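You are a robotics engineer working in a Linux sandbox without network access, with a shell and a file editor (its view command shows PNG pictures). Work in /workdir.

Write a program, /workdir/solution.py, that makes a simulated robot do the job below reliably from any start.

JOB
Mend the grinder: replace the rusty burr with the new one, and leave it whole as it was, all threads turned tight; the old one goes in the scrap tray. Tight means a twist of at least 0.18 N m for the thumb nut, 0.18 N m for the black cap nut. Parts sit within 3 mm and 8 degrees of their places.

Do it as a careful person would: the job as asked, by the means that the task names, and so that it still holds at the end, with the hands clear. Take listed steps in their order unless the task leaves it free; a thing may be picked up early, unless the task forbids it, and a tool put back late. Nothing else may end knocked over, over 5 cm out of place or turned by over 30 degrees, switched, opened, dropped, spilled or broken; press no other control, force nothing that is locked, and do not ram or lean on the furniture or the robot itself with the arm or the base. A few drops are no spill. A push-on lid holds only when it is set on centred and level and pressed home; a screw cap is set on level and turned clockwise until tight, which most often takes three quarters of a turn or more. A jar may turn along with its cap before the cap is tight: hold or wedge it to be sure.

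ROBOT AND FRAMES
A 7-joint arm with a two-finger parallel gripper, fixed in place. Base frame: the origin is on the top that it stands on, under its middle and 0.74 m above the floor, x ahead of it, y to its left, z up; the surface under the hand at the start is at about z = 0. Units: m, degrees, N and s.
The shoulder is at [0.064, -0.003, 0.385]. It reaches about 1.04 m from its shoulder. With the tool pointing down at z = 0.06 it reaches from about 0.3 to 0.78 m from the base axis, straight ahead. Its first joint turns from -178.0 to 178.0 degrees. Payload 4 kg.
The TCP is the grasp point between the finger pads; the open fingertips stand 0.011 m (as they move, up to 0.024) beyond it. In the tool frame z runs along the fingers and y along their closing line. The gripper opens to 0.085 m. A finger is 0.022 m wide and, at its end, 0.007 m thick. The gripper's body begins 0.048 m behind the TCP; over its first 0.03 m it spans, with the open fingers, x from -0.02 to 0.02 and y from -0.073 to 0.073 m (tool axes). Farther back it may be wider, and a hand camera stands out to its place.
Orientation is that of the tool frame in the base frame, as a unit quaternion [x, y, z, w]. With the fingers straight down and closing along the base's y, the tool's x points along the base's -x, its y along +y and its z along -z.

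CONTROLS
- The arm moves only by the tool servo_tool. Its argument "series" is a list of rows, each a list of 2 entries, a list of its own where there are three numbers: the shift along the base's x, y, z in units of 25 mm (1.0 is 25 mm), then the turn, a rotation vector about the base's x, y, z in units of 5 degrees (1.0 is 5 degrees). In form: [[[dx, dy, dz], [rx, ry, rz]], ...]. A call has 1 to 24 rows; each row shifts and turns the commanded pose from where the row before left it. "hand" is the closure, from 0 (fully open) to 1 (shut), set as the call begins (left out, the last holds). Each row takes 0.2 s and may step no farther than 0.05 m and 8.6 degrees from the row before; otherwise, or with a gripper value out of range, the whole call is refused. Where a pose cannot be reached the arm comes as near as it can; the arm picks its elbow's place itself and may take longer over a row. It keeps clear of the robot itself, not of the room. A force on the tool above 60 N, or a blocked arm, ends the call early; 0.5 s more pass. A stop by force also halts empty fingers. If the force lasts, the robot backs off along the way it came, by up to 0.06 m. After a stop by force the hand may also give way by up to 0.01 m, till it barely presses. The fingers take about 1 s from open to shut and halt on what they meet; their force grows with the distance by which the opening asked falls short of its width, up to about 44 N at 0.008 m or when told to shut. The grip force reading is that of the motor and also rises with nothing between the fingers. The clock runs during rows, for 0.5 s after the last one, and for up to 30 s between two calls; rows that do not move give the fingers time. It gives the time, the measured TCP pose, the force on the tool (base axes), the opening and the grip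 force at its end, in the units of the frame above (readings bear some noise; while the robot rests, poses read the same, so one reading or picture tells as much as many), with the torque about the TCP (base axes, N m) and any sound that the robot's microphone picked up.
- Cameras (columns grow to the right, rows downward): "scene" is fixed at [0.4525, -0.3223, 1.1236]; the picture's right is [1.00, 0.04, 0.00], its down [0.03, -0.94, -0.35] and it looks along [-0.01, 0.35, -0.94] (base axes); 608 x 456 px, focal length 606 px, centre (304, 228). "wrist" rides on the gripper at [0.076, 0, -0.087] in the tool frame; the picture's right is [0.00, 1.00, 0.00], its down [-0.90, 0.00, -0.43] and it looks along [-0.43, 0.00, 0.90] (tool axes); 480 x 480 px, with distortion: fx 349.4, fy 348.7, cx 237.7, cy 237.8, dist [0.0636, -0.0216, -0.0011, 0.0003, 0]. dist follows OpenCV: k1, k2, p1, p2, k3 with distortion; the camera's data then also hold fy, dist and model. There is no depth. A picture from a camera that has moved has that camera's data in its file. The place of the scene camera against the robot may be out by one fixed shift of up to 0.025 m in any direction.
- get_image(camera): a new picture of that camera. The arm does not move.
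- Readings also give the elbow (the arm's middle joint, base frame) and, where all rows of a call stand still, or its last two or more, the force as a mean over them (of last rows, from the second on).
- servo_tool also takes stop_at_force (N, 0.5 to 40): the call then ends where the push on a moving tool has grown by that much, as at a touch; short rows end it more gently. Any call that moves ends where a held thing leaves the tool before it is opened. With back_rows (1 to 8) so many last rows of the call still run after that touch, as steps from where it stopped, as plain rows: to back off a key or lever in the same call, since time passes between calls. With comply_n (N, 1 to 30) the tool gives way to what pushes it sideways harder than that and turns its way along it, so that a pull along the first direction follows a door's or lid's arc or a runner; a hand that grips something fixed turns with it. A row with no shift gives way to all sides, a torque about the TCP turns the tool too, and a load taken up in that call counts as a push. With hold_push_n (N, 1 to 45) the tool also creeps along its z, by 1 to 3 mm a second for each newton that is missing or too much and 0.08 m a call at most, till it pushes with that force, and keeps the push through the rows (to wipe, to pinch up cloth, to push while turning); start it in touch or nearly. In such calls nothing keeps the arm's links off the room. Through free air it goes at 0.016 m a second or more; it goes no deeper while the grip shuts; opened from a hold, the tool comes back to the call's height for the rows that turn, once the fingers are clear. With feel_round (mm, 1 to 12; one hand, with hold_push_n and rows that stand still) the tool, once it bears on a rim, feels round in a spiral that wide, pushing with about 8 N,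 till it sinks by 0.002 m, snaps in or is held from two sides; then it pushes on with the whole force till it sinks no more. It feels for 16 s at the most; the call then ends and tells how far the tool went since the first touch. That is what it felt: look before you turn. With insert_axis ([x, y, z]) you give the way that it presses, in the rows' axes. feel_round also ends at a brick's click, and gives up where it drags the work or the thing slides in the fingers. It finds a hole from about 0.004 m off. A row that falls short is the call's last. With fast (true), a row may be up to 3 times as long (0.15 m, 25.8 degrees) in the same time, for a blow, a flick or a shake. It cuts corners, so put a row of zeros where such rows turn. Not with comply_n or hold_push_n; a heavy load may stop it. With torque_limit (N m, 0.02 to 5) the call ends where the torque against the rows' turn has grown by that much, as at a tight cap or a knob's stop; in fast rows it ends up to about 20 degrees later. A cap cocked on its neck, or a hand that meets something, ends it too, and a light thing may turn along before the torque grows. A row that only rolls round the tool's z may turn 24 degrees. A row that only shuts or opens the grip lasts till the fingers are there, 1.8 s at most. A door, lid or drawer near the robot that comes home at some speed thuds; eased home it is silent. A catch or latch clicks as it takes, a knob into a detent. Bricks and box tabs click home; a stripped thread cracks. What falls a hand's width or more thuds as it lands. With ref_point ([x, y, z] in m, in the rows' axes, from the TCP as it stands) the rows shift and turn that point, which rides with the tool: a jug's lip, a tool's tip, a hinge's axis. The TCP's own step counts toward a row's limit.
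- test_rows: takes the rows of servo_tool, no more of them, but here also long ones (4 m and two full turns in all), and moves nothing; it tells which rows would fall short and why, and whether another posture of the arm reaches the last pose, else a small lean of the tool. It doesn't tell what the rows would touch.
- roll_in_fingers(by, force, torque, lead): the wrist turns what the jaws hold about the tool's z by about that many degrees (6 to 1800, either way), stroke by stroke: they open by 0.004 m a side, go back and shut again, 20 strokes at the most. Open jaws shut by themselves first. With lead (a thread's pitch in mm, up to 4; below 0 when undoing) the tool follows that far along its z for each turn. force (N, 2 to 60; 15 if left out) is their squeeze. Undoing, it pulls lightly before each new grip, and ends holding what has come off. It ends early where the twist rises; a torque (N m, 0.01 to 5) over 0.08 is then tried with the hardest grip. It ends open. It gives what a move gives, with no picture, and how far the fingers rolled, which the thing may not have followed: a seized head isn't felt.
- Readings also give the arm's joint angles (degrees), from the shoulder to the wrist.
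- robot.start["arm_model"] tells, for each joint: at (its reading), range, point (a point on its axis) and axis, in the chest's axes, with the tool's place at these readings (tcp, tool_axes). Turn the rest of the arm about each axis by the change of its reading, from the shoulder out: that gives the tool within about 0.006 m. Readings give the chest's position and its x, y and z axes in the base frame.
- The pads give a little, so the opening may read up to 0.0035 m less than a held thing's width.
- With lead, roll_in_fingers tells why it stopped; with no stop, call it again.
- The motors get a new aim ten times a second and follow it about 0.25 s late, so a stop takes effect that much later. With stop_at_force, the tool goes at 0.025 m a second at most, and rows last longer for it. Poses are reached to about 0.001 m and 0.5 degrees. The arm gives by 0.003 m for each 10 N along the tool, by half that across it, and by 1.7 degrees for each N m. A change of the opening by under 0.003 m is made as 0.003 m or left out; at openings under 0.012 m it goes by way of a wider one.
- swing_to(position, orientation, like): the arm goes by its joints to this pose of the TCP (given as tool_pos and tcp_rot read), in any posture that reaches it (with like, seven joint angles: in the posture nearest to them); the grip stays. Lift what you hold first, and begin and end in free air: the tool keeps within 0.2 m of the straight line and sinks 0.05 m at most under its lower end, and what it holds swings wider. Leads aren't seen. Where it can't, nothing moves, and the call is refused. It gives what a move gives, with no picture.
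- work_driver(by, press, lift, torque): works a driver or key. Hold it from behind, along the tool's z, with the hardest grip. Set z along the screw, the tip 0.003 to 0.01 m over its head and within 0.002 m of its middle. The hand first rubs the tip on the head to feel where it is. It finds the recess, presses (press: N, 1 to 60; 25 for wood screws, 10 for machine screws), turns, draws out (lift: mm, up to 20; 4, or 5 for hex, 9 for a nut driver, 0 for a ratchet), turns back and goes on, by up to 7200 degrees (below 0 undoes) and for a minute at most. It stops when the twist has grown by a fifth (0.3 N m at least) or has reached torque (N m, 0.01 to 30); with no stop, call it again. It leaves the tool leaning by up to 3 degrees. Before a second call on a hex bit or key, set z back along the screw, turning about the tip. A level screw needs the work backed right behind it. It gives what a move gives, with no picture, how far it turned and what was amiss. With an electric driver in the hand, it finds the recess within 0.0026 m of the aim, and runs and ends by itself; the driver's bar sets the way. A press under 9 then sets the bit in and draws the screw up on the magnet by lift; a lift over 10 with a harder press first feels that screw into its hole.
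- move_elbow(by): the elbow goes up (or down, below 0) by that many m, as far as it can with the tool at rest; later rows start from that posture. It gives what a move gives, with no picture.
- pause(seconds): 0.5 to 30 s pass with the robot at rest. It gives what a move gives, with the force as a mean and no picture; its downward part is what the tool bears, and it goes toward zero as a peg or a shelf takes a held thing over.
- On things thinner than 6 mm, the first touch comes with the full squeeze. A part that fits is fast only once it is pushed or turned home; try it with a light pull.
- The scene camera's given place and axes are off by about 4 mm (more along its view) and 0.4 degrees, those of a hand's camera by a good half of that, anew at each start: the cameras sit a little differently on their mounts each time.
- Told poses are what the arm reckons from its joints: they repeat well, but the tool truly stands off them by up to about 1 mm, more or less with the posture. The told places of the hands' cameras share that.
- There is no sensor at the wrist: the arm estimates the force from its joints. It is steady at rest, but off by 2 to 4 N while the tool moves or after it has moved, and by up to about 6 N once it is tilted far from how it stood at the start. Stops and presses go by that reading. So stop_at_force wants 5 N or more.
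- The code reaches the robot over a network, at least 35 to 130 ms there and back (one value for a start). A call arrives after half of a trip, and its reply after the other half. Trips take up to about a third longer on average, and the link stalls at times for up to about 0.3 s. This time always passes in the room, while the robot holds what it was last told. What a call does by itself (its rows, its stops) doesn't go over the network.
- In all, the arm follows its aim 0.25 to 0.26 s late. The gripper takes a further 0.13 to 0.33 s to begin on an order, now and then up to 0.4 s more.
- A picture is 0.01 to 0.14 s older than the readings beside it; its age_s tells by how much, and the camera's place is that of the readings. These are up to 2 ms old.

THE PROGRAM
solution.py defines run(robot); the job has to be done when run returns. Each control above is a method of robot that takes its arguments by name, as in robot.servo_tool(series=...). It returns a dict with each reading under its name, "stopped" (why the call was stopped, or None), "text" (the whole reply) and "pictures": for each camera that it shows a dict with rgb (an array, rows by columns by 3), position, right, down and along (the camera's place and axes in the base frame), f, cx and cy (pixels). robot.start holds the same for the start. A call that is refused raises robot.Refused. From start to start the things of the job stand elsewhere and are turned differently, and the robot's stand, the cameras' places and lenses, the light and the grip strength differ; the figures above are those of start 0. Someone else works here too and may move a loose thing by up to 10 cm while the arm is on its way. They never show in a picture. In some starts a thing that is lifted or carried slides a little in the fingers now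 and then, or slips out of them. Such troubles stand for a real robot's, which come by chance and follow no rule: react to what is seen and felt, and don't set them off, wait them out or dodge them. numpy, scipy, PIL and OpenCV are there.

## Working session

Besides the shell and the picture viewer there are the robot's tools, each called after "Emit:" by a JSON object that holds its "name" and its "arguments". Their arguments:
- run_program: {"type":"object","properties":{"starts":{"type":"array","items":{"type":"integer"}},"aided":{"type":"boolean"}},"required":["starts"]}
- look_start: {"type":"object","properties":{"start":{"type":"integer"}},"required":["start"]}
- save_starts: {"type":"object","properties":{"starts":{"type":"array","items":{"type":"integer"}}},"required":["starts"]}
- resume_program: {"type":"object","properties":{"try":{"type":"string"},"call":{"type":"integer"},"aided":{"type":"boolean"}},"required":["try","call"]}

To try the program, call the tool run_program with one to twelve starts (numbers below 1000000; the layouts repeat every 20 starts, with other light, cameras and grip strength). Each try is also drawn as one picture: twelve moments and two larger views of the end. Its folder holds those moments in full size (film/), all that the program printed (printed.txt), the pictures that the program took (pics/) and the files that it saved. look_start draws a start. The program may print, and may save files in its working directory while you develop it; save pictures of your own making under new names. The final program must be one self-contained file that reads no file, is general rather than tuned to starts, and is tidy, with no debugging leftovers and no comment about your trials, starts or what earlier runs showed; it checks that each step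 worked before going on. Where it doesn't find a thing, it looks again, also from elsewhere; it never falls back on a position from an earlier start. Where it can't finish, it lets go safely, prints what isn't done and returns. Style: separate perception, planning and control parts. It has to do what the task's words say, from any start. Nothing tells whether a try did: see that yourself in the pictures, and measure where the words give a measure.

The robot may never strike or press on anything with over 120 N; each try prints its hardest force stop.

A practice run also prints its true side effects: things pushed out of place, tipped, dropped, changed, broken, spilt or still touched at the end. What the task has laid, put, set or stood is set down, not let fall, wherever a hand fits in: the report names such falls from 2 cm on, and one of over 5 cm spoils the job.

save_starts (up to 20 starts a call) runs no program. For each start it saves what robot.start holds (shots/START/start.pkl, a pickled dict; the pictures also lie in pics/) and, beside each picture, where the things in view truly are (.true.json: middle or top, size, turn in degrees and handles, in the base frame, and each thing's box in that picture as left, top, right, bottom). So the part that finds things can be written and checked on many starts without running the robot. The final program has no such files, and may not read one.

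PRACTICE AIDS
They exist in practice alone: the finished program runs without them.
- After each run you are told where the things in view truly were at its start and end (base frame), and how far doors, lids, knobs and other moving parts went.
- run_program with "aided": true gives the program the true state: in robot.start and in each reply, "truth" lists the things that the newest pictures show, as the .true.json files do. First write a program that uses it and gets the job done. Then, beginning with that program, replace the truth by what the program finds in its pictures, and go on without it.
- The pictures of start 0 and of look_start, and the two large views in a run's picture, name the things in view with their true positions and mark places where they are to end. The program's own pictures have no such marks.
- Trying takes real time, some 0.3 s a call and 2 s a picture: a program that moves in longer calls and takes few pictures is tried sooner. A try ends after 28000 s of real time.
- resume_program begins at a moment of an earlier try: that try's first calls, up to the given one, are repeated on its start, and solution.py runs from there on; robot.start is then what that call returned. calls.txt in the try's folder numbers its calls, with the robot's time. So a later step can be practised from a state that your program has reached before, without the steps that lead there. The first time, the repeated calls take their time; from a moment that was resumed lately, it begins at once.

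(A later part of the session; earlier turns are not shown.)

View /workdir/v/a.png

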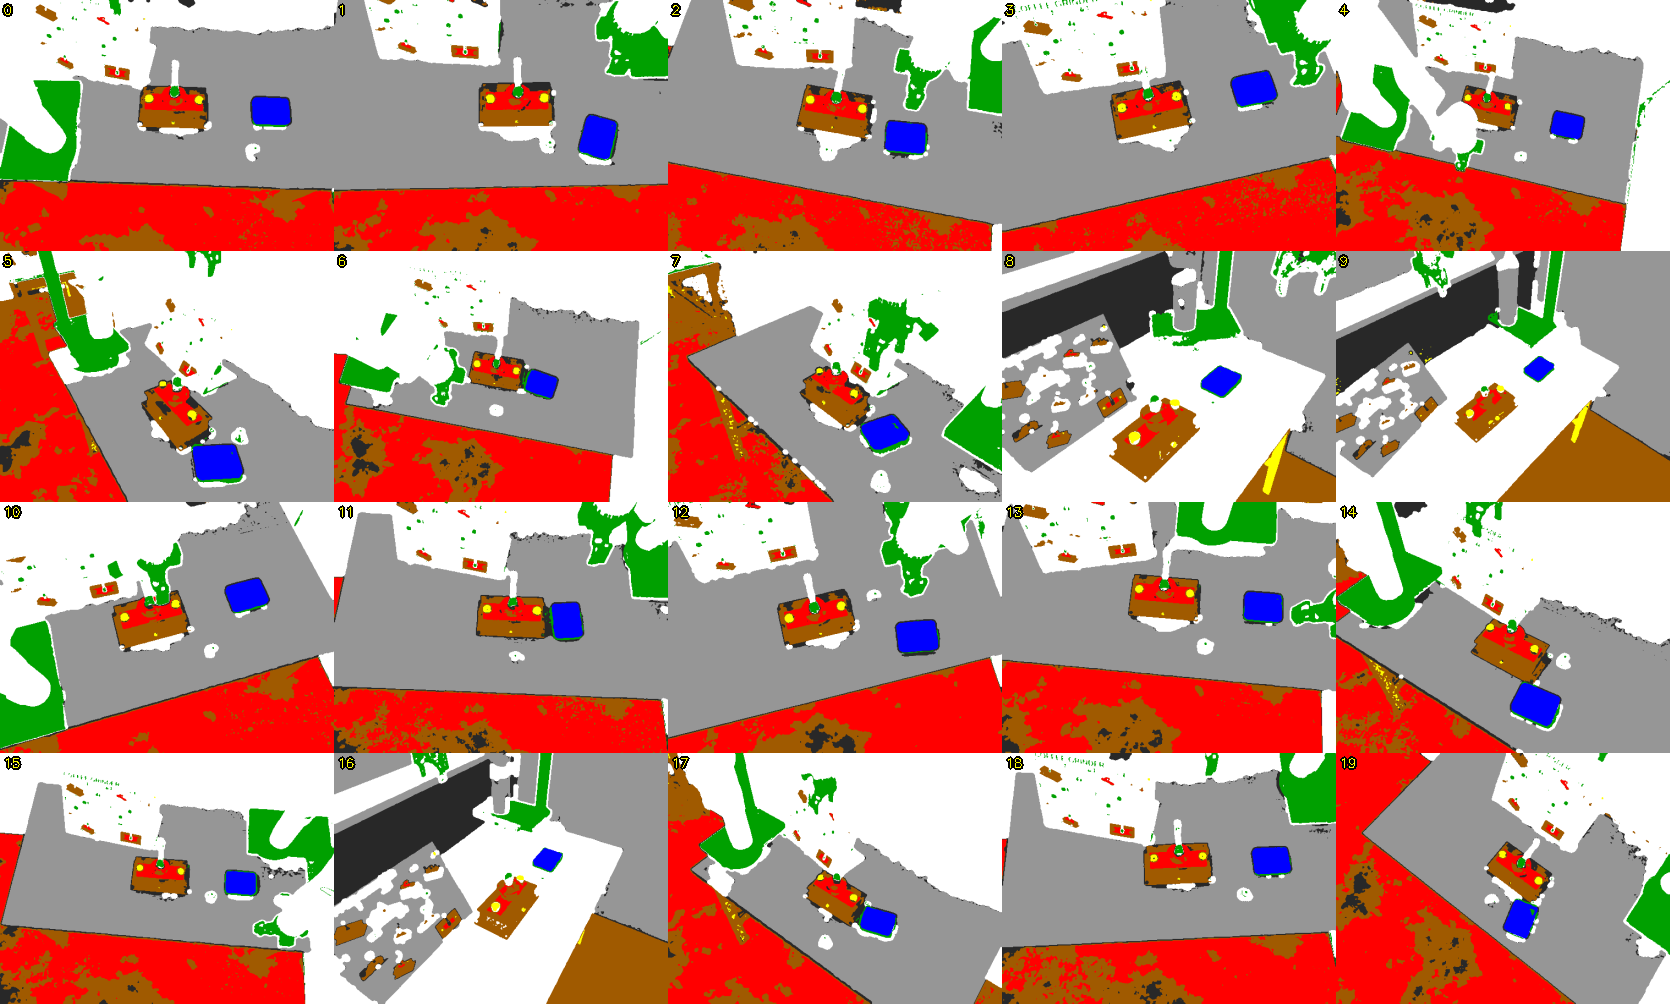

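```bash
cd /workdir && ls -la . src dev runs | head -100 && cat src/a_geometry.py
```

```text
.:
total 52
drwxr-xr-x 10 agent agent  4096 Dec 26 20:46 .
drwxr-xr-x 22 root  root   4096 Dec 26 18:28 ..
drwxr-xr-x  2 agent agent  4096 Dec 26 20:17 data
drwxr-xr-x  2 agent agent  4096 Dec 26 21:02 dev
drwxr-xr-x  2 agent agent  4096 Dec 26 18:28 pics
drwxr-xr-x 35 agent agent  4096 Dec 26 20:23 runs
drwxr-xr-x 22 agent agent  4096 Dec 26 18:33 shots
-rw-r--r--  1 agent agent 10887 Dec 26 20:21 solution.py
drwxr-xr-x  2 agent agent  4096 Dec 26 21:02 src
drwxr-xr-x  3 agent agent  4096 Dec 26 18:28 start0
drwxr-xr-x  2 agent agent  4096 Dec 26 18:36 v

dev:
total 128
drwxr-xr-x  2 agent agent 4096 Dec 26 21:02 .
drwxr-xr-x 10 agent agent 4096 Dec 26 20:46 ..
-rw-r--r--  1 agent agent 3611 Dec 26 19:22 base.py
-rw-r--r--  1 agent agent 1213 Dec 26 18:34 e1.py
-rw-r--r--  1 agent agent 7276 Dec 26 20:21 e10.py
-rw-r--r--  1 agent agent  993 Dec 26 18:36 e2.py
-rw-r--r--  1 agent agent  287 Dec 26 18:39 e3.py
-rw-r--r--  1 agent agent 2137 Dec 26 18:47 e4.py
-rw-r--r--  1 agent agent 1077 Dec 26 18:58 e5.py
-rw-r--r--  1 agent agent 3061 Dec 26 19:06 e6.py
-rw-r--r--  1 agent agent 2127 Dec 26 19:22 e7.py
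-rw-r--r--  1 agent agent 8454 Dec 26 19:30 e8.py
-rw-r--r--  1 agent agent 2859 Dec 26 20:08 e9.py
-rwxr-xr-x  1 agent agent   88 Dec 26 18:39 last.sh
-rw-r--r--  1 agent agent 1774 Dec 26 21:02 lib.py
-rw-r--r--  1 agent agent 8545 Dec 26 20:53 lib0.py
-rw-r--r--  1 agent agent  807 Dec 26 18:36 mont.py
-rw-r--r--  1 agent agent  951 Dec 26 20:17 recm.py
-rw-r--r--  1 agent agent  427 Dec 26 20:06 short.py
-rw-r--r--  1 agent agent  838 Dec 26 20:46 t1.py
-rw-r--r--  1 agent agent  766 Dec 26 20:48 t2.py
-rw-r--r--  1 agent agent 3379 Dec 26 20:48 t3.py
-rw-r--r--  1 agent agent 1082 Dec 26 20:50 t4.py
-rw-r--r--  1 agent agent  870 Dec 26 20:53 t5.py
-rw-r--r--  1 agent agent  839 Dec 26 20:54 t6.py
-rw-r--r--  1 agent agent 1736 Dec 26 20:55 t7.py
-rw-r--r--  1 agent agent  567 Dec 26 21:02 t8.py

runs:
total 140
drwxr-xr-x 35 agent agent 4096 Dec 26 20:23 .
drwxr-xr-x 10 agent agent 4096 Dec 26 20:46 ..
drwxr-xr-x  4 agent agent 4096 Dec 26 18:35 002_start0
drwxr-xr-x  4 agent agent 4096 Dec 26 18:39 003_start0
drwxr-xr-x  4 agent agent 4096 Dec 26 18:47 004_start0
drwxr-xr-x  4 agent agent 4096 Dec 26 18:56 005_start0
drwxr-xr-x  4 agent agent 4096 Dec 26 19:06 006_start0
drwxr-xr-x  4 agent agent 4096 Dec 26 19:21 007_start0
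drwxr-xr-x  4 agent agent 4096 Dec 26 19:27 008_start0
drwxr-xr-x  4 agent agent 4096 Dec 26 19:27 008_start1
drwxr-xr-x  4 agent agent 4096 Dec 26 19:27 008_start13
drwxr-xr-x  4 agent agent 4096 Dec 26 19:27 008_start14
drwxr-xr-x  4 agent agent 4096 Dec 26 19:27 008_start3
drwxr-xr-x  4 agent agent 4096 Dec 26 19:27 008_start5
drwxr-xr-x  4 agent agent 4096 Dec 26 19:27 008_start8
drwxr-xr-x  4 agent agent 4096 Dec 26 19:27 008_start9
drwxr-xr-x  4 agent agent 4096 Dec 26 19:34 009_start13
drwxr-xr-x  4 agent agent 4096 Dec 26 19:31 009_start14
drwxr-xr-x  4 agent agent 4096 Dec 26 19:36 009_start5
drwxr-xr-x  4 agent agent 4096 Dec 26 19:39 009_start8
drwxr-xr-x  4 agent agent 4096 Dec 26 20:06 009_start9
drwxr-xr-x  4 agent agent 4096 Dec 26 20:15 010_start0
drwxr-xr-x  4 agent agent 4096 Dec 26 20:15 010_start1
drwxr-xr-x  4 agent agent 4096 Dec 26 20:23 011_start20
drwxr-xr-x  4 agent agent 4096 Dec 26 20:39 011_start22
drwxr-xr-x  4 agent agent 4096 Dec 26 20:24 011_start26
drwxr-xr-x  4 agent agent 4096 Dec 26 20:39 011_start27
drwxr-xr-x  4 agent agent 4096 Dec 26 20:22 011_start28
drwxr-xr-x  4 agent agent 4096 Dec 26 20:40 011_start29
drwxr-xr-x  4 agent agent 4096 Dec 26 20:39 011_start31
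drwxr-xr-x  4 agent agent 4096 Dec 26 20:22 011_start32
drwxr-xr-x  4 agent agent 4096 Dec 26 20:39 011_start33
drwxr-xr-x  4 agent agent 4096 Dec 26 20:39 011_start35
drwxr-xr-x  4 agent agent 4096 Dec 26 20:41 011_start36
drwxr-xr-x  4 agent agent 4096 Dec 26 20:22 011_start38

src:
total 44
drwxr-xr-x  2 agent agent  4096 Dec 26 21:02 .
drwxr-xr-x 10 agent agent  4096 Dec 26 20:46 ..
-rw-r--r--  1 agent agent  5857 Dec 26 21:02 a_geometry.py
-rw-r--r--  1 agent agent  6719 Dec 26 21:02 b_things.py
-rw-r--r--  1 agent agent 16674 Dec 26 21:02 c_perception.py
"""Replace the rusty burr of a hand grinder.

The file has four parts: geometry (shapes of the things and of the hand), perception
(finding those shapes in pictures), planning (grasps, parking places and paths) and
control (arm motions and the steps of the job). Lengths are in m and angles in degrees;
a pose is a 4 x 4 matrix in the base frame.
"""
import math
from dataclasses import dataclass
from functools import lru_cache

import cv2
import numpy as np
from scipy import ndimage
from scipy.spatial import ConvexHull
from scipy.spatial.transform import Rotation


# ======================================================================================
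# Geometry
# ======================================================================================

UP = np.array([0.0, 0.0, 1.0])


def unit(vector):
    return vector / np.maximum(np.linalg.norm(vector, axis=-1, keepdims=True), 1e-12)


def wrap(angle, period=360.0):
    return (angle + period / 2) % period - period / 2


def shift(x=0.0, y=0.0, z=0.0):
    pose = np.eye(4)
    pose[:3, 3] = x, y, z
    return pose


def turn(x=0.0, y=0.0, z=0.0):
    """Pose of a rotation vector."""
    pose = np.eye(4)
    pose[:3, :3] = Rotation.from_rotvec([x, y, z], degrees=True).as_matrix()
    return pose


def inverse(pose):
    return np.linalg.inv(pose)


def apply(pose, points):
    return np.asarray(points, float) @ pose[:3, :3].T + pose[:3, 3]


def placed_at(pose, position):
    """The same orientation at another position."""
    pose = pose.copy()
    pose[:3, 3] = position
    return pose


def yaw_of(pose):
    return math.degrees(math.atan2(-pose[0, 1], pose[1, 1]))


def tilt_of(pose):
    return math.degrees(math.acos(np.clip(pose[2, 2], -1, 1)))


def turn_between(start, end):
    """Rotation vector, in base axes, that takes one orientation to another."""
    return Rotation.from_matrix(end[:3, :3] @ start[:3, :3].T).as_rotvec(degrees=True)


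def circle(radius, z, x=0.0, y=0.0, sides=32):
    angles = np.arange(sides) * 2 * np.pi / sides
    return np.column_stack([x + radius * np.cos(angles), y + radius * np.sin(angles), np.full(sides, z)])


def rectangle(half_x, half_y, z, x=0.0, y=0.0):
    return np.array([[x + i * half_x, y + j * half_y, z] for i, j in ((1, 1), (-1, 1), (-1, -1), (1, -1))])


class Solid:
    """A convex body."""

    def __init__(self, *corners):
        self.corners = np.vstack(corners)
        self.hull = ConvexHull(self.corners)
        self.planes = np.unique(self.hull.equations.round(7), axis=0)

    def edges(self):
        """Each edge as its two ends and the normals of the two faces that meet there."""
        normals = self.hull.equations[:, :3]
        for i, (face, neighbours) in enumerate(zip(self.hull.simplices, self.hull.neighbors)):
            for k, j in enumerate(neighbours):
                if j > i and normals[i] @ normals[j] < 0.9999:
                    yield (*self.corners[np.delete(face, k)], normals[i], normals[j])

    def contains(self, points, skin=0.0003):
        return (points @ self.planes[:, :3].T + self.planes[:, 3]).max(axis=1) < -skin

    def hides(self, points, eye, skin=0.0003):
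        """Whether the body lies between each point and the eye."""
        outside = points @ self.planes[:, :3].T + self.planes[:, 3] + skin
        rate = (eye - points) @ self.planes[:, :3].T
        crossing = -outside / np.where(np.abs(rate) < 1e-12, 1e-12, rate)
        enter = np.where(rate < 0, crossing, 0.0).max(axis=1)
        leave = np.where(rate >= 0, crossing, 1.0).min(axis=1)
        return np.maximum(enter, 0.0) < leave


def box(half_x, half_y, bottom, top, x=0.0, y=0.0):
    return Solid(rectangle(half_x, half_y, bottom, x, y), rectangle(half_x, half_y, top, x, y))


def lathe(*profile, x=0.0, y=0.0):
    """A round body from (radius, height) pairs."""
    return Solid(*(circle(radius, z, x, y) for radius, z in profile))


class Shape:
    """Convex solids and flat loops (holes, rims), with points sampled along all their edges.

    A loop runs anticlockwise when seen from the side on which it is visible.
    """

    def __init__(self, solids, loops=(), spacing=0.002):
        self.solids, self.loops = solids, loops
        self.corners = np.vstack([solid.corners for solid in solids])
        self.centre = (self.corners.min(axis=0) + self.corners.max(axis=0)) / 2
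        edges = [(*edge, False) for solid in solids for edge in solid.edges()]
        for loop in loops:
            normal = unit(np.cross(loop[1] - loop[0], loop[2] - loop[1]))
            edges += [(a, b, normal, normal, True) for a, b in zip(loop, np.roll(loop, 1, axis=0))]
        samples = []
        for a, b, left, right, drawn in edges:
            length = np.linalg.norm(b - a)
            count = max(1, round(length / spacing))
            for step in (np.arange(count) + 0.5) / count:
                samples.append([*(a + step * (b - a)), *(b - a) / count, *left, *right, drawn or left @ right < 0.5])
        samples = np.array(samples)
        samples = samples[~np.any([solid.contains(samples[:, :3]) for solid in solids], axis=0)]
        self.points, self.spans, self.left, self.right = np.split(samples[:, :12], 4, axis=1)
        self.sharp = samples[:, 12] > 0

    def hides(self, points, eye):
        return np.any([solid.hides(points, eye) for solid in self.solids], axis=0)

    def visible_edges(self, eye):
        """Sample points that an eye sees as outline or crease, with the stretch each stands for."""
        sight = unit(eye - self.points)
        left, right = (sight * self.left).sum(axis=1), (sight * self.right).sum(axis=1)
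        shown = ((left > 0) != (right > 0)) | (self.sharp & (np.minimum(left, right) > 0.1))
        points, spans = self.points[shown], self.spans[shown]
        seen = ~self.hides(points, eye)
        return points[seen], spans[seen]
```

```bash
cd /workdir && cat src/b_things.py
```

```text
# The hand. Its camera stands out on the tool's +x side, which is called its heading.

ARM_AXIS = np.array([0.06, 0.0])
FULL_GAP = 0.0852
CAMERA_MOUNT = shift(0.0758, 0.0, -0.0865) @ turn(y=-25.53) @ turn(z=90)


def tool_pose(position, heading, pitch=0.0):
    """Fingers down and the camera towards `heading`; a positive pitch lifts the camera."""
    return shift(*position) @ turn(z=heading) @ turn(y=-pitch) @ turn(x=180)


def heading_of(tool):
    return math.degrees(math.atan2(tool[0, 1], -tool[1, 1]))


def bearing_of(point):
    return math.degrees(math.atan2(point[1] - ARM_AXIS[1], point[0] - ARM_AXIS[0]))


def radius_of(point):
    return np.linalg.norm(np.asarray(point)[..., :2] - ARM_AXIS, axis=-1)


def wrist_angle(tool):
    """About where the last joint stands in this pose; it turns 175 degrees either way."""
    return wrap(heading_of(tool) - bearing_of(tool[:3, 3]))


@lru_cache(maxsize=None)
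def finger_shape(gap_mm):
    half = gap_mm / 2000
    tip = 0.0245 - 0.0135 * (2 * half / FULL_GAP) ** 2.6
    solids = []
    for side in (1, -1):
        back = side * (half + 0.009)
        solids += [
            box(0.011, 0.0035, tip - 0.038, tip, y=side * (half + 0.0035)),
            Solid(rectangle(0.008, 0.003, tip - 0.010, y=back), rectangle(0.0135, 0.008, tip - 0.040, y=back)),
            Solid(rectangle(0.015, 0.008, tip - 0.042, y=back), rectangle(0.0195, 0.008, -0.062, y=side * 0.016)),
            Solid(rectangle(0.0135, 0.008, tip - 0.045, y=side * (half + 0.02)),
                  rectangle(0.0135, 0.012, -0.05, y=side * (0.052 + 0.2 * half)))]
    return Shape(solids, spacing=0.005)


def fingers(gap):
    return finger_shape(max(0, round(gap * 1000)))


HAND_BODY = np.vstack([Shape([box(0.02, 0.05, -0.078, -0.048), box(0.035, 0.025, -0.125, -0.075, x=0.066)],
                             spacing=0.01).points]
                      + [circle(0.04 if z > -0.14 else 0.05, z, sides=20) for z in np.arange(-0.08, -0.36, -0.02)])


# The things. Each has its origin under its axis, at its foot; the grinder's x runs through its
# two studs and its crank points along +y.

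STUD_X = 0.085
BOARD_HALF, BOARD_TOP = np.array([0.112, 0.062]), 0.07
STUD_TOP, SPINDLE_TOP = 0.087, 0.166
THREAD_PITCH = 0.001
TRAY_FLOOR = 0.004

GRINDER = Shape([box(0.119, 0.07, 0.0, 0.01), box(0.105, 0.055, 0.01, 0.063), box(*BOARD_HALF, 0.063, BOARD_TOP),
                 box(0.005, 0.009, 0.03, 0.04, y=-0.064),
                 box(0.004, 0.004, BOARD_TOP, 0.156), lathe((0.003, 0.156), (0.003, SPINDLE_TOP))]
                + [lathe((0.003, BOARD_TOP), (0.003, STUD_TOP), x=x) for x in (-STUD_X, STUD_X)], spacing=0.003)


@dataclass(eq=False)
class Kind:
    """What a thing looks like, how it can lie and how it is held."""
    shape: Shape
    colour: str
    symmetry: float             # the turn about its axis after which it looks the same; 0 if round
    grip: float = 0.0           # height of the TCP over its foot when it is held upright
    width: float = 0.0          # between the fingers
    slack: float = 0.016        # how much wider than that the fingers open
    headings: tuple = tuple(range(0, 360, 15))      # of the hand against the thing, the best first
    handle: tuple = (0, 0, 0)   # where it is taken when it has fallen over
    rolls: tuple = (0,)         # turns about its y that give the ways it can lie


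def through_hole(loop, height):
    return [loop + height * UP, loop[::-1]]


BURR_SHAPE = Shape([lathe((0.019, 0.0), (0.0215, 0.004), (0.012, 0.022)), lathe((0.012, 0.022), (0.012, 0.036))],
                   through_hole(rectangle(0.0044, 0.0044, 0.0), 0.036))
NEW_BURR, RUSTY_BURR = (Kind(BURR_SHAPE, colour, 90, grip=0.05, width=0.024, handle=(0, 0, 0.029), rolls=(0, 106, 180))
                        for colour in ('steel', 'rust'))
HOPPER = Kind(Shape([box(0.1, 0.029, 0.0, 0.006), lathe((0.025, 0.006), (0.025, 0.024)),
                     lathe((0.025, 0.024), (0.042, 0.0515)), lathe((0.0133, 0.0515), (0.0133, 0.06))],
                    [circle(0.039, 0.0515), rectangle(0.039, 0.0075, 0.053), circle(0.006, 0.06, sides=16)]
                    + [circle(0.004, 0.006, x=x, sides=12) for x in (-STUD_X, STUD_X)], spacing=0.003),
              'red', 180, grip=0.07, width=0.026, slack=0.008, headings=(0, 180))
THUMB_NUT = Kind(Shape([lathe((0.0075, 0.0), (0.0075, 0.008)), lathe((0.0133, 0.008), (0.0133, 0.022))],
                       through_hole(circle(0.0034, 0.0, sides=12), 0.022)),
                 'yellow', 0, grip=0.034, width=0.026, slack=0.012, handle=(0, 0, 0.015), rolls=(0, 90, 180))
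COLLAR = Kind(Shape([lathe((0.017, 0.0), (0.017, 0.014))], through_hole(circle(0.0076, 0.0, sides=16), 0.014)),
              'black', 0, grip=0.0265, width=0.034, handle=(0, 0, 0.007), rolls=(0, 90))
CRANK = Kind(Shape([box(0.012, 0.012, 0.0, 0.012), box(0.0075, 0.043, 0.0, 0.01, y=0.055),
                    lathe((0.0065, 0.01), (0.012, 0.0255), (0.012, 0.0405), (0.0058, 0.048), y=0.088)],
                   through_hole(rectangle(0.0045, 0.0045, 0.0), 0.012)),
             'steel', 360, grip=0.026, width=0.024, headings=(-90, 90), handle=(0, 0.088, 0.033), rolls=(0, 84, -84))
CAP_NUT = Kind(Shape([lathe((0.013, 0.0), (0.013, 0.015), (0.0113, 0.0193), (0.0065, 0.0214), (0.001, 0.022))],
                     [circle(0.0034, 0.0, sides=12)[::-1]]),
               'black', 0, grip=0.028, width=0.026, slack=0.012, handle=(0, 0, 0.01), rolls=(0, 90, 180))
TRAY = Kind(Shape([box(0.065, 0.05, 0.0, TRAY_FLOOR)]
                  + [box(0.0015, 0.05, 0.0, 0.03, x=x) for x in (-0.0635, 0.0635)]
                  + [box(0.065, 0.0015, 0.0, 0.03, y=y) for y in (-0.0485, 0.0485)], spacing=0.004), 'blue', 180)


@dataclass(eq=False)
class Thing:
    name: str
    kind: Kind
    seat: np.ndarray = None     # its place in the grinder's frame
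    threaded: bool = False
    pose: np.ndarray = None     # where it stands; None while it is held or not known


def grinder_parts():
    """The parts of the whole grinder, in the order in which they come off."""
    return [Thing('cap nut', CAP_NUT, shift(z=0.156), threaded=True),
            Thing('crank', CRANK, shift(z=0.144)),
            Thing('collar', COLLAR, shift(z=0.13)),
            Thing('left thumb nut', THUMB_NUT, shift(-STUD_X, 0.0, 0.076), threaded=True),
            Thing('right thumb nut', THUMB_NUT, shift(STUD_X, 0.0, 0.076), threaded=True),
            Thing('hopper', HOPPER, shift(z=BOARD_TOP)),
            Thing('rusty burr', RUSTY_BURR, shift(z=BOARD_TOP))]


def resting(shape, pose, level):
    """The pose raised or lowered till the shape stands on this level."""
    return shift(z=level - apply(pose, shape.corners)[:, 2].min()) @ pose
```

```bash
cd /workdir && cat src/c_perception.py
```

```text
# ======================================================================================
# Perception
# ======================================================================================

class View:
    """A picture with its camera. `gap` is the finger gap if the hand's camera took it."""

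    def __init__(self, picture, tint=None, gap=None):
        rgb = picture['rgb'].astype(np.float32)
        self.size = np.array(rgb.shape[1::-1])
        self.focal = np.array([picture['f'], picture.get('fy', picture['f'])])
        self.middle = np.array([picture['cx'], picture['cy']])
        self.distortion = np.array(picture.get('dist', np.zeros(5)), float)
        axes = np.column_stack([picture['right'], picture['down'], picture['along']])
        self.pose = shift(*picture['position']) @ turn(*Rotation.from_matrix(axes).as_rotvec(degrees=True))
        self.light = cv2.GaussianBlur((rgb / 255) ** 2.2, (0, 0), 0.7)
        self.tool, self.hand = None, []
        if gap is not None:
            self.tool = self.pose @ inverse(CAMERA_MOUNT)
            self.hand = [(fingers(gap), self.tool)]
        self.hand_mask = self.silhouette(self.hand, grow=8)
        self._measure_colours(rgb, tint)

    def _measure_colours(self, rgb, tint):
        """Log colour ratios and brightness against the table, which cancels cast and exposure."""
        logs = np.log(cv2.GaussianBlur(rgb, (0, 0), 1.0) + 8)
        chroma, bright = logs[..., [0, 2]] - logs[..., [1]], logs.max(axis=2)
        if tint is None:
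            tint = np.median(chroma[bright > np.percentile(bright, 60)], axis=0)
        plain = np.zeros(bright.shape, bool)
        for tolerance in (0.1, 0.05, 0.03):
            alike = (np.linalg.norm(chroma - tint, axis=2) < tolerance) & (bright > np.median(bright) - 0.3)
            if alike.mean() > 0.05:
                plain, tint = alike, np.median(chroma[alike], axis=0)
        self.tint = tint
        self.red, self.blue = np.moveaxis(chroma - tint, 2, 0)
        self.bright = bright - (np.median(bright[plain]) if plain.any() else np.percentile(bright, 90))

    def mask(self, colour):
        """Pixels of that colour, without the hand."""
        red, blue, bright = self.red, self.blue, self.bright
        if colour == 'table':
            found = (np.hypot(red, blue) < 0.06) & (bright > -0.5)
        elif colour == 'yellow':
            found = (blue < -0.35) & (red < 0.4)
        elif colour == 'red':
            found = (red > 0.42) & (blue > 0.0)
        elif colour == 'rust':
            found = (red > 0.2) & (red - blue > 0.25) & (blue > -0.35)
        elif colour == 'blue':
            found = (blue > 0.45) & (red < -0.15)
        elif colour == 'black':
            found = (bright < -0.55) & (red < 0.12) & (blue > 0.04) & (blue < 0.5)
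        else:
            # Steel mirrors the table, so it also shows by its flutes and edges; the crank's knob is tan.
            busy = np.abs(bright - cv2.medianBlur(bright.astype(np.float32), 5)) > 0.035
            rough = cv2.morphologyEx(bright.astype(np.float32), cv2.MORPH_GRADIENT, disc(2)) > 0.16
            found = (busy | rough | (np.hypot(red, blue) > 0.06)) & (red < 0.2) & (np.abs(blue - 0.1) < 0.35)
            found = cv2.morphologyEx(found.astype(np.uint8), cv2.MORPH_OPEN, disc(2))
            found = ndimage.binary_fill_holes(cv2.morphologyEx(found, cv2.MORPH_CLOSE, disc(3)))
            found = cv2.morphologyEx(found.astype(np.uint8), cv2.MORPH_OPEN, disc(4)) > 0
        return found & ~self.hand_mask

    def pixels(self, points):
        """Pixels of points in the camera's frame."""
        x, y = (points[:, :2] / np.maximum(points[:, 2:], 0.005)).T
        k1, k2, p1, p2, k3 = self.distortion
        r = np.minimum(x * x + y * y, 1.5)
        gain = 1 + r * (k1 + r * (k2 + r * k3))
        bent = [x * gain + 2 * p1 * x * y + p2 * (r + 2 * x * x), y * gain + p1 * (r + 2 * y * y) + 2 * p2 * x * y]
        return np.column_stack(bent) * self.focal + self.middle

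    def project(self, points):
        return self.pixels(apply(inverse(self.pose), points))

    def lookup(self, mask, points):
        """The mask's value at each point; False outside the picture."""
        pixels = np.round(self.project(points)).astype(int)
        inside = ((pixels >= 0) & (pixels < self.size)).all(axis=1)
        pixels[~inside] = 0
        return inside & mask[pixels[:, 1], pixels[:, 0]]

    def on_level(self, pixel, level):
        """The point at that height which a pixel shows."""
        ideal = cv2.undistortPoints(((pixel - self.middle) / self.focal).reshape(1, 1, 2), np.eye(3), self.distortion)
        ray = self.pose[:3, :3] @ np.append(ideal, 1.0)
        return self.pose[:3, 3] + ray * (level - self.pose[2, 3]) / min(ray[2], -1e-3)

    def silhouette(self, bodies, grow=0):
        mask = np.zeros(self.size[::-1], np.uint8)
        for shape, pose in bodies:
            to_camera = inverse(self.pose) @ pose
            for solid in shape.solids:
                corners = apply(to_camera, solid.corners)
                if corners[:, 2].min() > 0.0:
                    outline = cv2.convexHull(np.round(self.pixels(corners).clip(-4000, 4000) * 4).astype(np.int32))
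                    cv2.fillConvexPoly(mask, outline, 1, shift=2)
        return (cv2.dilate(mask, disc(grow)) if grow else mask) > 0

    def match_edges(self, shape, to_camera, reach, scenery):
        """Look up to `reach` pixels to either side of the shape's visible edges for edges in the picture."""
        points, spans = shape.visible_edges(inverse(to_camera)[:3, 3])
        seen = apply(to_camera, points)
        pixels = self.pixels(seen)
        keep = (seen[:, 2] > 0.02) & ((pixels > reach + 3) & (pixels < self.size - reach - 4)).all(axis=1)
        for other, pose in self.hand + scenery:
            to_other = inverse(pose) @ self.pose
            keep[keep] = ~other.hides(apply(to_other, seen[keep]), to_other[:3, 3])
        points, pixels = points[keep], pixels[keep]
        along = self.pixels(apply(to_camera, points + spans[keep])) - pixels
        normals = unit(along)[:, ::-1] * [1, -1]
        offsets, weights = self._nearest_edges(pixels, normals, reach) if keep.any() else (np.zeros(0), np.zeros(0))
        return Edges(points, pixels + offsets[:, None] * normals, normals, weights, np.linalg.norm(along, axis=1))

    def _nearest_edges(self, pixels, normals, reach):
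        steps = np.arange(-reach - 1, reach + 1.01, 0.5)
        grid = (pixels[:, None] + steps[:, None] * normals[:, None]).astype(np.float32)
        profile = cv2.remap(self.light, grid[..., 0], grid[..., 1], cv2.INTER_LINEAR)
        slope = np.linalg.norm(profile[:, 2:] - profile[:, :-2], axis=2)
        before, here, after = slope[:, :-2], slope[:, 1:-1], slope[:, 2:]
        grey = (profile[:, 2:-2].mean(axis=2) + 1e-4) ** (1 / 2.2)
        contrast = here / (2.2 * grey ** 1.2 * (grey + 0.12))
        strength = contrast ** 2 / (contrast ** 2 + 0.08 ** 2) * ((here >= before) & (here > after))
        steps = steps[2:-2]
        best = np.arange(len(pixels)), (strength * np.exp(-0.5 * (steps / reach) ** 2)).argmax(axis=1)
        peak = (before - after)[best] / np.minimum((before - 2 * here + after)[best], -1e-9)
        return steps[best[1]] + 0.25 * peak.clip(-1, 1), strength[best]


@dataclass
class Edges:
    """Points of a shape, the picture's edges found for them, and how clear and how long those are."""
    points: np.ndarray
    pixels: np.ndarray
    normals: np.ndarray
    weights: np.ndarray
    lengths: np.ndarray


@dataclass
class Match:
    pose: np.ndarray
    score: float


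def disc(radius):
    return cv2.getStructuringElement(cv2.MORPH_ELLIPSE, (2 * radius + 1, 2 * radius + 1))


def nudge(change):
    """Pose of three shifts and three turns."""
    return shift(*change[:3]) @ turn(*change[3:6])


def fit_edges(shape, views, to_camera, spread, reaches, scenery=()):
    """Find the numbers x, expected within `spread` of zero, that lay the shape on the pictures' edges.

    `to_camera(x, view)` is the shape's pose in a camera. Returns x and the share of the
    shape's visible edges that the pictures then confirm.
    """
    spread = np.array(spread, float)
    x, score = np.zeros(len(spread)), 0.0
    for reach in reaches:
        found = [view.match_edges(shape, to_camera(x * spread, view), reach, list(scenery)) for view in views]

        def misses(at):
            return np.concatenate([((view.pixels(apply(to_camera(at * spread, view), edges.points)) - edges.pixels)
                                    * edges.normals).sum(axis=1) for view, edges in zip(views, found)])

        evidence = np.concatenate([edges.weights * edges.lengths for edges in found])
        miss, step = misses(x), np.zeros(len(x))
        slopes = np.column_stack([(misses(x + 1e-3 * axis) - miss) / 1e-3 for axis in np.eye(len(x))])
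        for scale in (reach, reach / 2, reach / 4):
            weights = evidence / 2.5 / (1 + ((miss + slopes @ step) / scale) ** 2)
            step = -np.linalg.solve(slopes.T @ (weights[:, None] * slopes) + np.eye(len(x)),
                                    slopes.T @ (weights * miss) + x)
        x = x + step
        confirmed = evidence @ np.exp(-0.5 * ((miss + slopes @ step) / 0.8) ** 2)
        score = confirmed / (sum(edges.lengths.sum() for edges in found) + 30)
    return x * spread, float(score)


def fit_pose(kind, views, pose, spread, scenery=(), axes=np.eye(4), reaches=(6, 4, 3, 2, 2)):
    """Refine a pose; `spread` is how far it may be off along and about `axes`, laid through its middle."""
    frame = placed_at(axes, apply(pose, kind.shape.centre))
    rest = inverse(frame) @ pose
    change, score = fit_edges(kind.shape, views, lambda x, view: inverse(view.pose) @ frame @ nudge(x) @ rest,
                              spread, reaches, scenery)
    return Match(frame @ nudge(change) @ rest, score)


def blobs(mask):
    """Each connected patch of a mask, with its area and middle."""
    count, labels, stats, middles = cv2.connectedComponentsWithStats(mask.astype(np.uint8))
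    return [(labels == i, stats[i, cv2.CC_STAT_AREA], middles[i])
            for i in range(1, count) if stats[i, cv2.CC_STAT_AREA] >= 20]


def spot_grinder(view):
    """Rough pose of the grinder, front and back unknown: two yellow nuts with the red hopper between."""
    nuts = [view.on_level(middle, 0.094) for _, _, middle in blobs(view.mask('yellow'))]
    red = view.mask('red')
    plate = np.vstack([circle(0.015, 0.076, x=x) for x in (-0.056, 0.056)] + [circle(0.036, 0.115)])
    best = Match(None, 0.25)
    for i, one in enumerate(nuts):
        for other in nuts[:i]:
            x, y, _ = (one + other) / 2
            misfit = abs(np.linalg.norm(one - other) / (2 * STUD_X) - 1)
            if misfit < 0.12 and 0.2 < radius_of([x, y]) < 0.9:
                pose = shift(x, y) @ turn(z=math.degrees(math.atan2(*(one - other)[1::-1])))
                score = view.lookup(red, apply(pose, plate)).mean() - misfit
                best = max(best, Match(pose, score), key=lambda match: match.score)
    return best.pose


def measure_grinder(views, rough, parts):
    """Fit the whole grinder and the mounting error of the hand's camera to pictures from several sides."""
    solids = GRINDER.solids + [Solid(apply(part.seat, solid.corners))
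                               for part in parts for solid in part.kind.shape.solids]
    whole = Shape(solids, [apply(part.seat, loop) for part in parts for loop in part.kind.shape.loops], spacing=0.003)
    spread = [0.005, 0.005, 0.001, 0, 0, 2] + [0.003, 0.003, 0.003, 0.3, 0.3, 0.3]
    fits = []
    for start in (rough, rough @ turn(z=180)):
        x, score = fit_edges(whole, views, lambda x, view: inverse(view.pose @ nudge(x[6:])) @ start @ nudge(x),
                             spread, (10, 8, 6, 4, 3, 2, 2))
        fits.append((Match(start @ nudge(x), score), nudge(x[6:])))
    return max(fits, key=lambda fit: fit[0].score)


class Finder:
    """Looks for one kind of thing among the bodies whose places are known."""

    def __init__(self, kind, grinder, scenery):
        self.kind, self.grinder, self.scenery = kind, grinder, scenery

    def sightings(self, view):
        """For each patch of the right colour and size, the poses that would give it, the likeliest first."""
        clutter = view.silhouette(self.scenery, grow=3)
        mask = view.mask(self.kind.colour)
        if self.kind.colour in ('steel', 'rust', 'black'):
            mask = self._without_known(view, mask)
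        mask = cv2.morphologyEx(mask.astype(np.uint8), cv2.MORPH_OPEN, disc(1)) > 0
        found = [self._explain(view, patch, area, middle, clutter | view.hand_mask)
                 for patch, area, middle in blobs(mask)]
        return sorted(filter(None, found), key=lambda matches: -matches[0].score)

    def _without_known(self, view, mask):
        wood = [(shape, pose) for shape, pose in self.scenery if shape is not GRINDER or self.kind.colour == 'rust']
        return mask & ~view.silhouette(wood, grow=3)

    def _levels(self, view, pixel):
        """Heights of the surfaces that a thing seen at this pixel may be standing on."""
        def local(level):
            return apply(inverse(self.grinder), view.on_level(pixel, level + self.kind.shape.centre[2]))[:2]

        levels = [] if (np.abs(local(0.0)) < BOARD_HALF).all() else [0.0]
        levels += [level for level in (BOARD_TOP, 0.076, 0.085) if (np.abs(local(level)) < BOARD_HALF).all()]
        reach = 0.02 + np.linalg.norm(self.kind.shape.centre[:2])
        return levels + [level for level in (0.1, 0.115, 0.13, 0.144, 0.156, 0.165)
                         if np.linalg.norm(local(level)) < reach]

    def _explain(self, view, patch, area, middle, hidden):
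        shape, matches = self.kind.shape, []
        step = 6 if np.ptp(shape.corners, axis=0).max() > 0.1 else 22.5
        for level in self._levels(view, middle):
            for roll in self.kind.rolls:
                period = 360 if roll % 180 else self.kind.symmetry
                tries = []
                for yaw in np.arange(0, max(period, 1), step):
                    pose = resting(shape, turn(z=yaw) @ turn(y=roll), level)
                    match = self._lay_over(view, pose, patch, area, middle, hidden)
                    if match is None:
                        break
                    tries.append(match)
                matches += sorted(tries, key=lambda match: -match.score)[:2 if step < 10 else 4]
        return sorted((match for match in matches if match.score > 0.35), key=lambda match: -match.score)

    def _lay_over(self, view, pose, patch, area, middle, hidden):
        """Slide the pose under a patch and score the overlap; None if their sizes differ too much."""
        centre = apply(pose, self.kind.shape.centre)
        target = view.on_level(middle, centre[2])
        pose = shift(*(target - centre)) @ pose
        for last in (False, True):
            outline = view.silhouette([(self.kind.shape, pose)]) & (patch | ~hidden)
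            moments = cv2.moments(outline.astype(np.uint8), True)
            if not 0.25 * area < moments['m00'] < 4 * area:
                return None
            if last:
                shared = np.count_nonzero(outline & patch)
                return Match(pose, shared / (area + moments['m00'] - shared))
            drawn = np.array([moments['m10'], moments['m01']]) / moments['m00']
            pose = shift(*(target - view.on_level(drawn, centre[2]))) @ pose

    def best_of(self, views, poses):
        """The pose that the edges confirm best; it stays as it lies unless a crooked one is clearly better."""
        lying = max((self.refine(views, pose, (0.004, 0.004, 0.0005, 1, 1, 15)) for pose in poses),
                    key=lambda match: match.score)
        crooked = self.refine(views, lying.pose, (0.004, 0.004, 0.004, 10, 10, 10))
        return crooked if crooked.score > lying.score + 0.06 else lying

    def refine(self, views, pose, spread):
        match = fit_pose(self.kind, views, pose, spread, self.scenery)
        return Match(match.pose, match.score * min(1.0, self.colour_share(views, match.pose) / 0.6))

    def colour_share(self, views, pose):
        """How much of the thing's visible outline has its colour."""
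        inside = coloured = 0
        for view in views:
            outline = view.silhouette([(self.kind.shape, pose)]) & ~view.hand_mask
            mask = view.mask(self.kind.colour)
            inside += np.count_nonzero(outline)
            coloured += np.count_nonzero(outline & mask)
        return coloured / (inside + 1)
```

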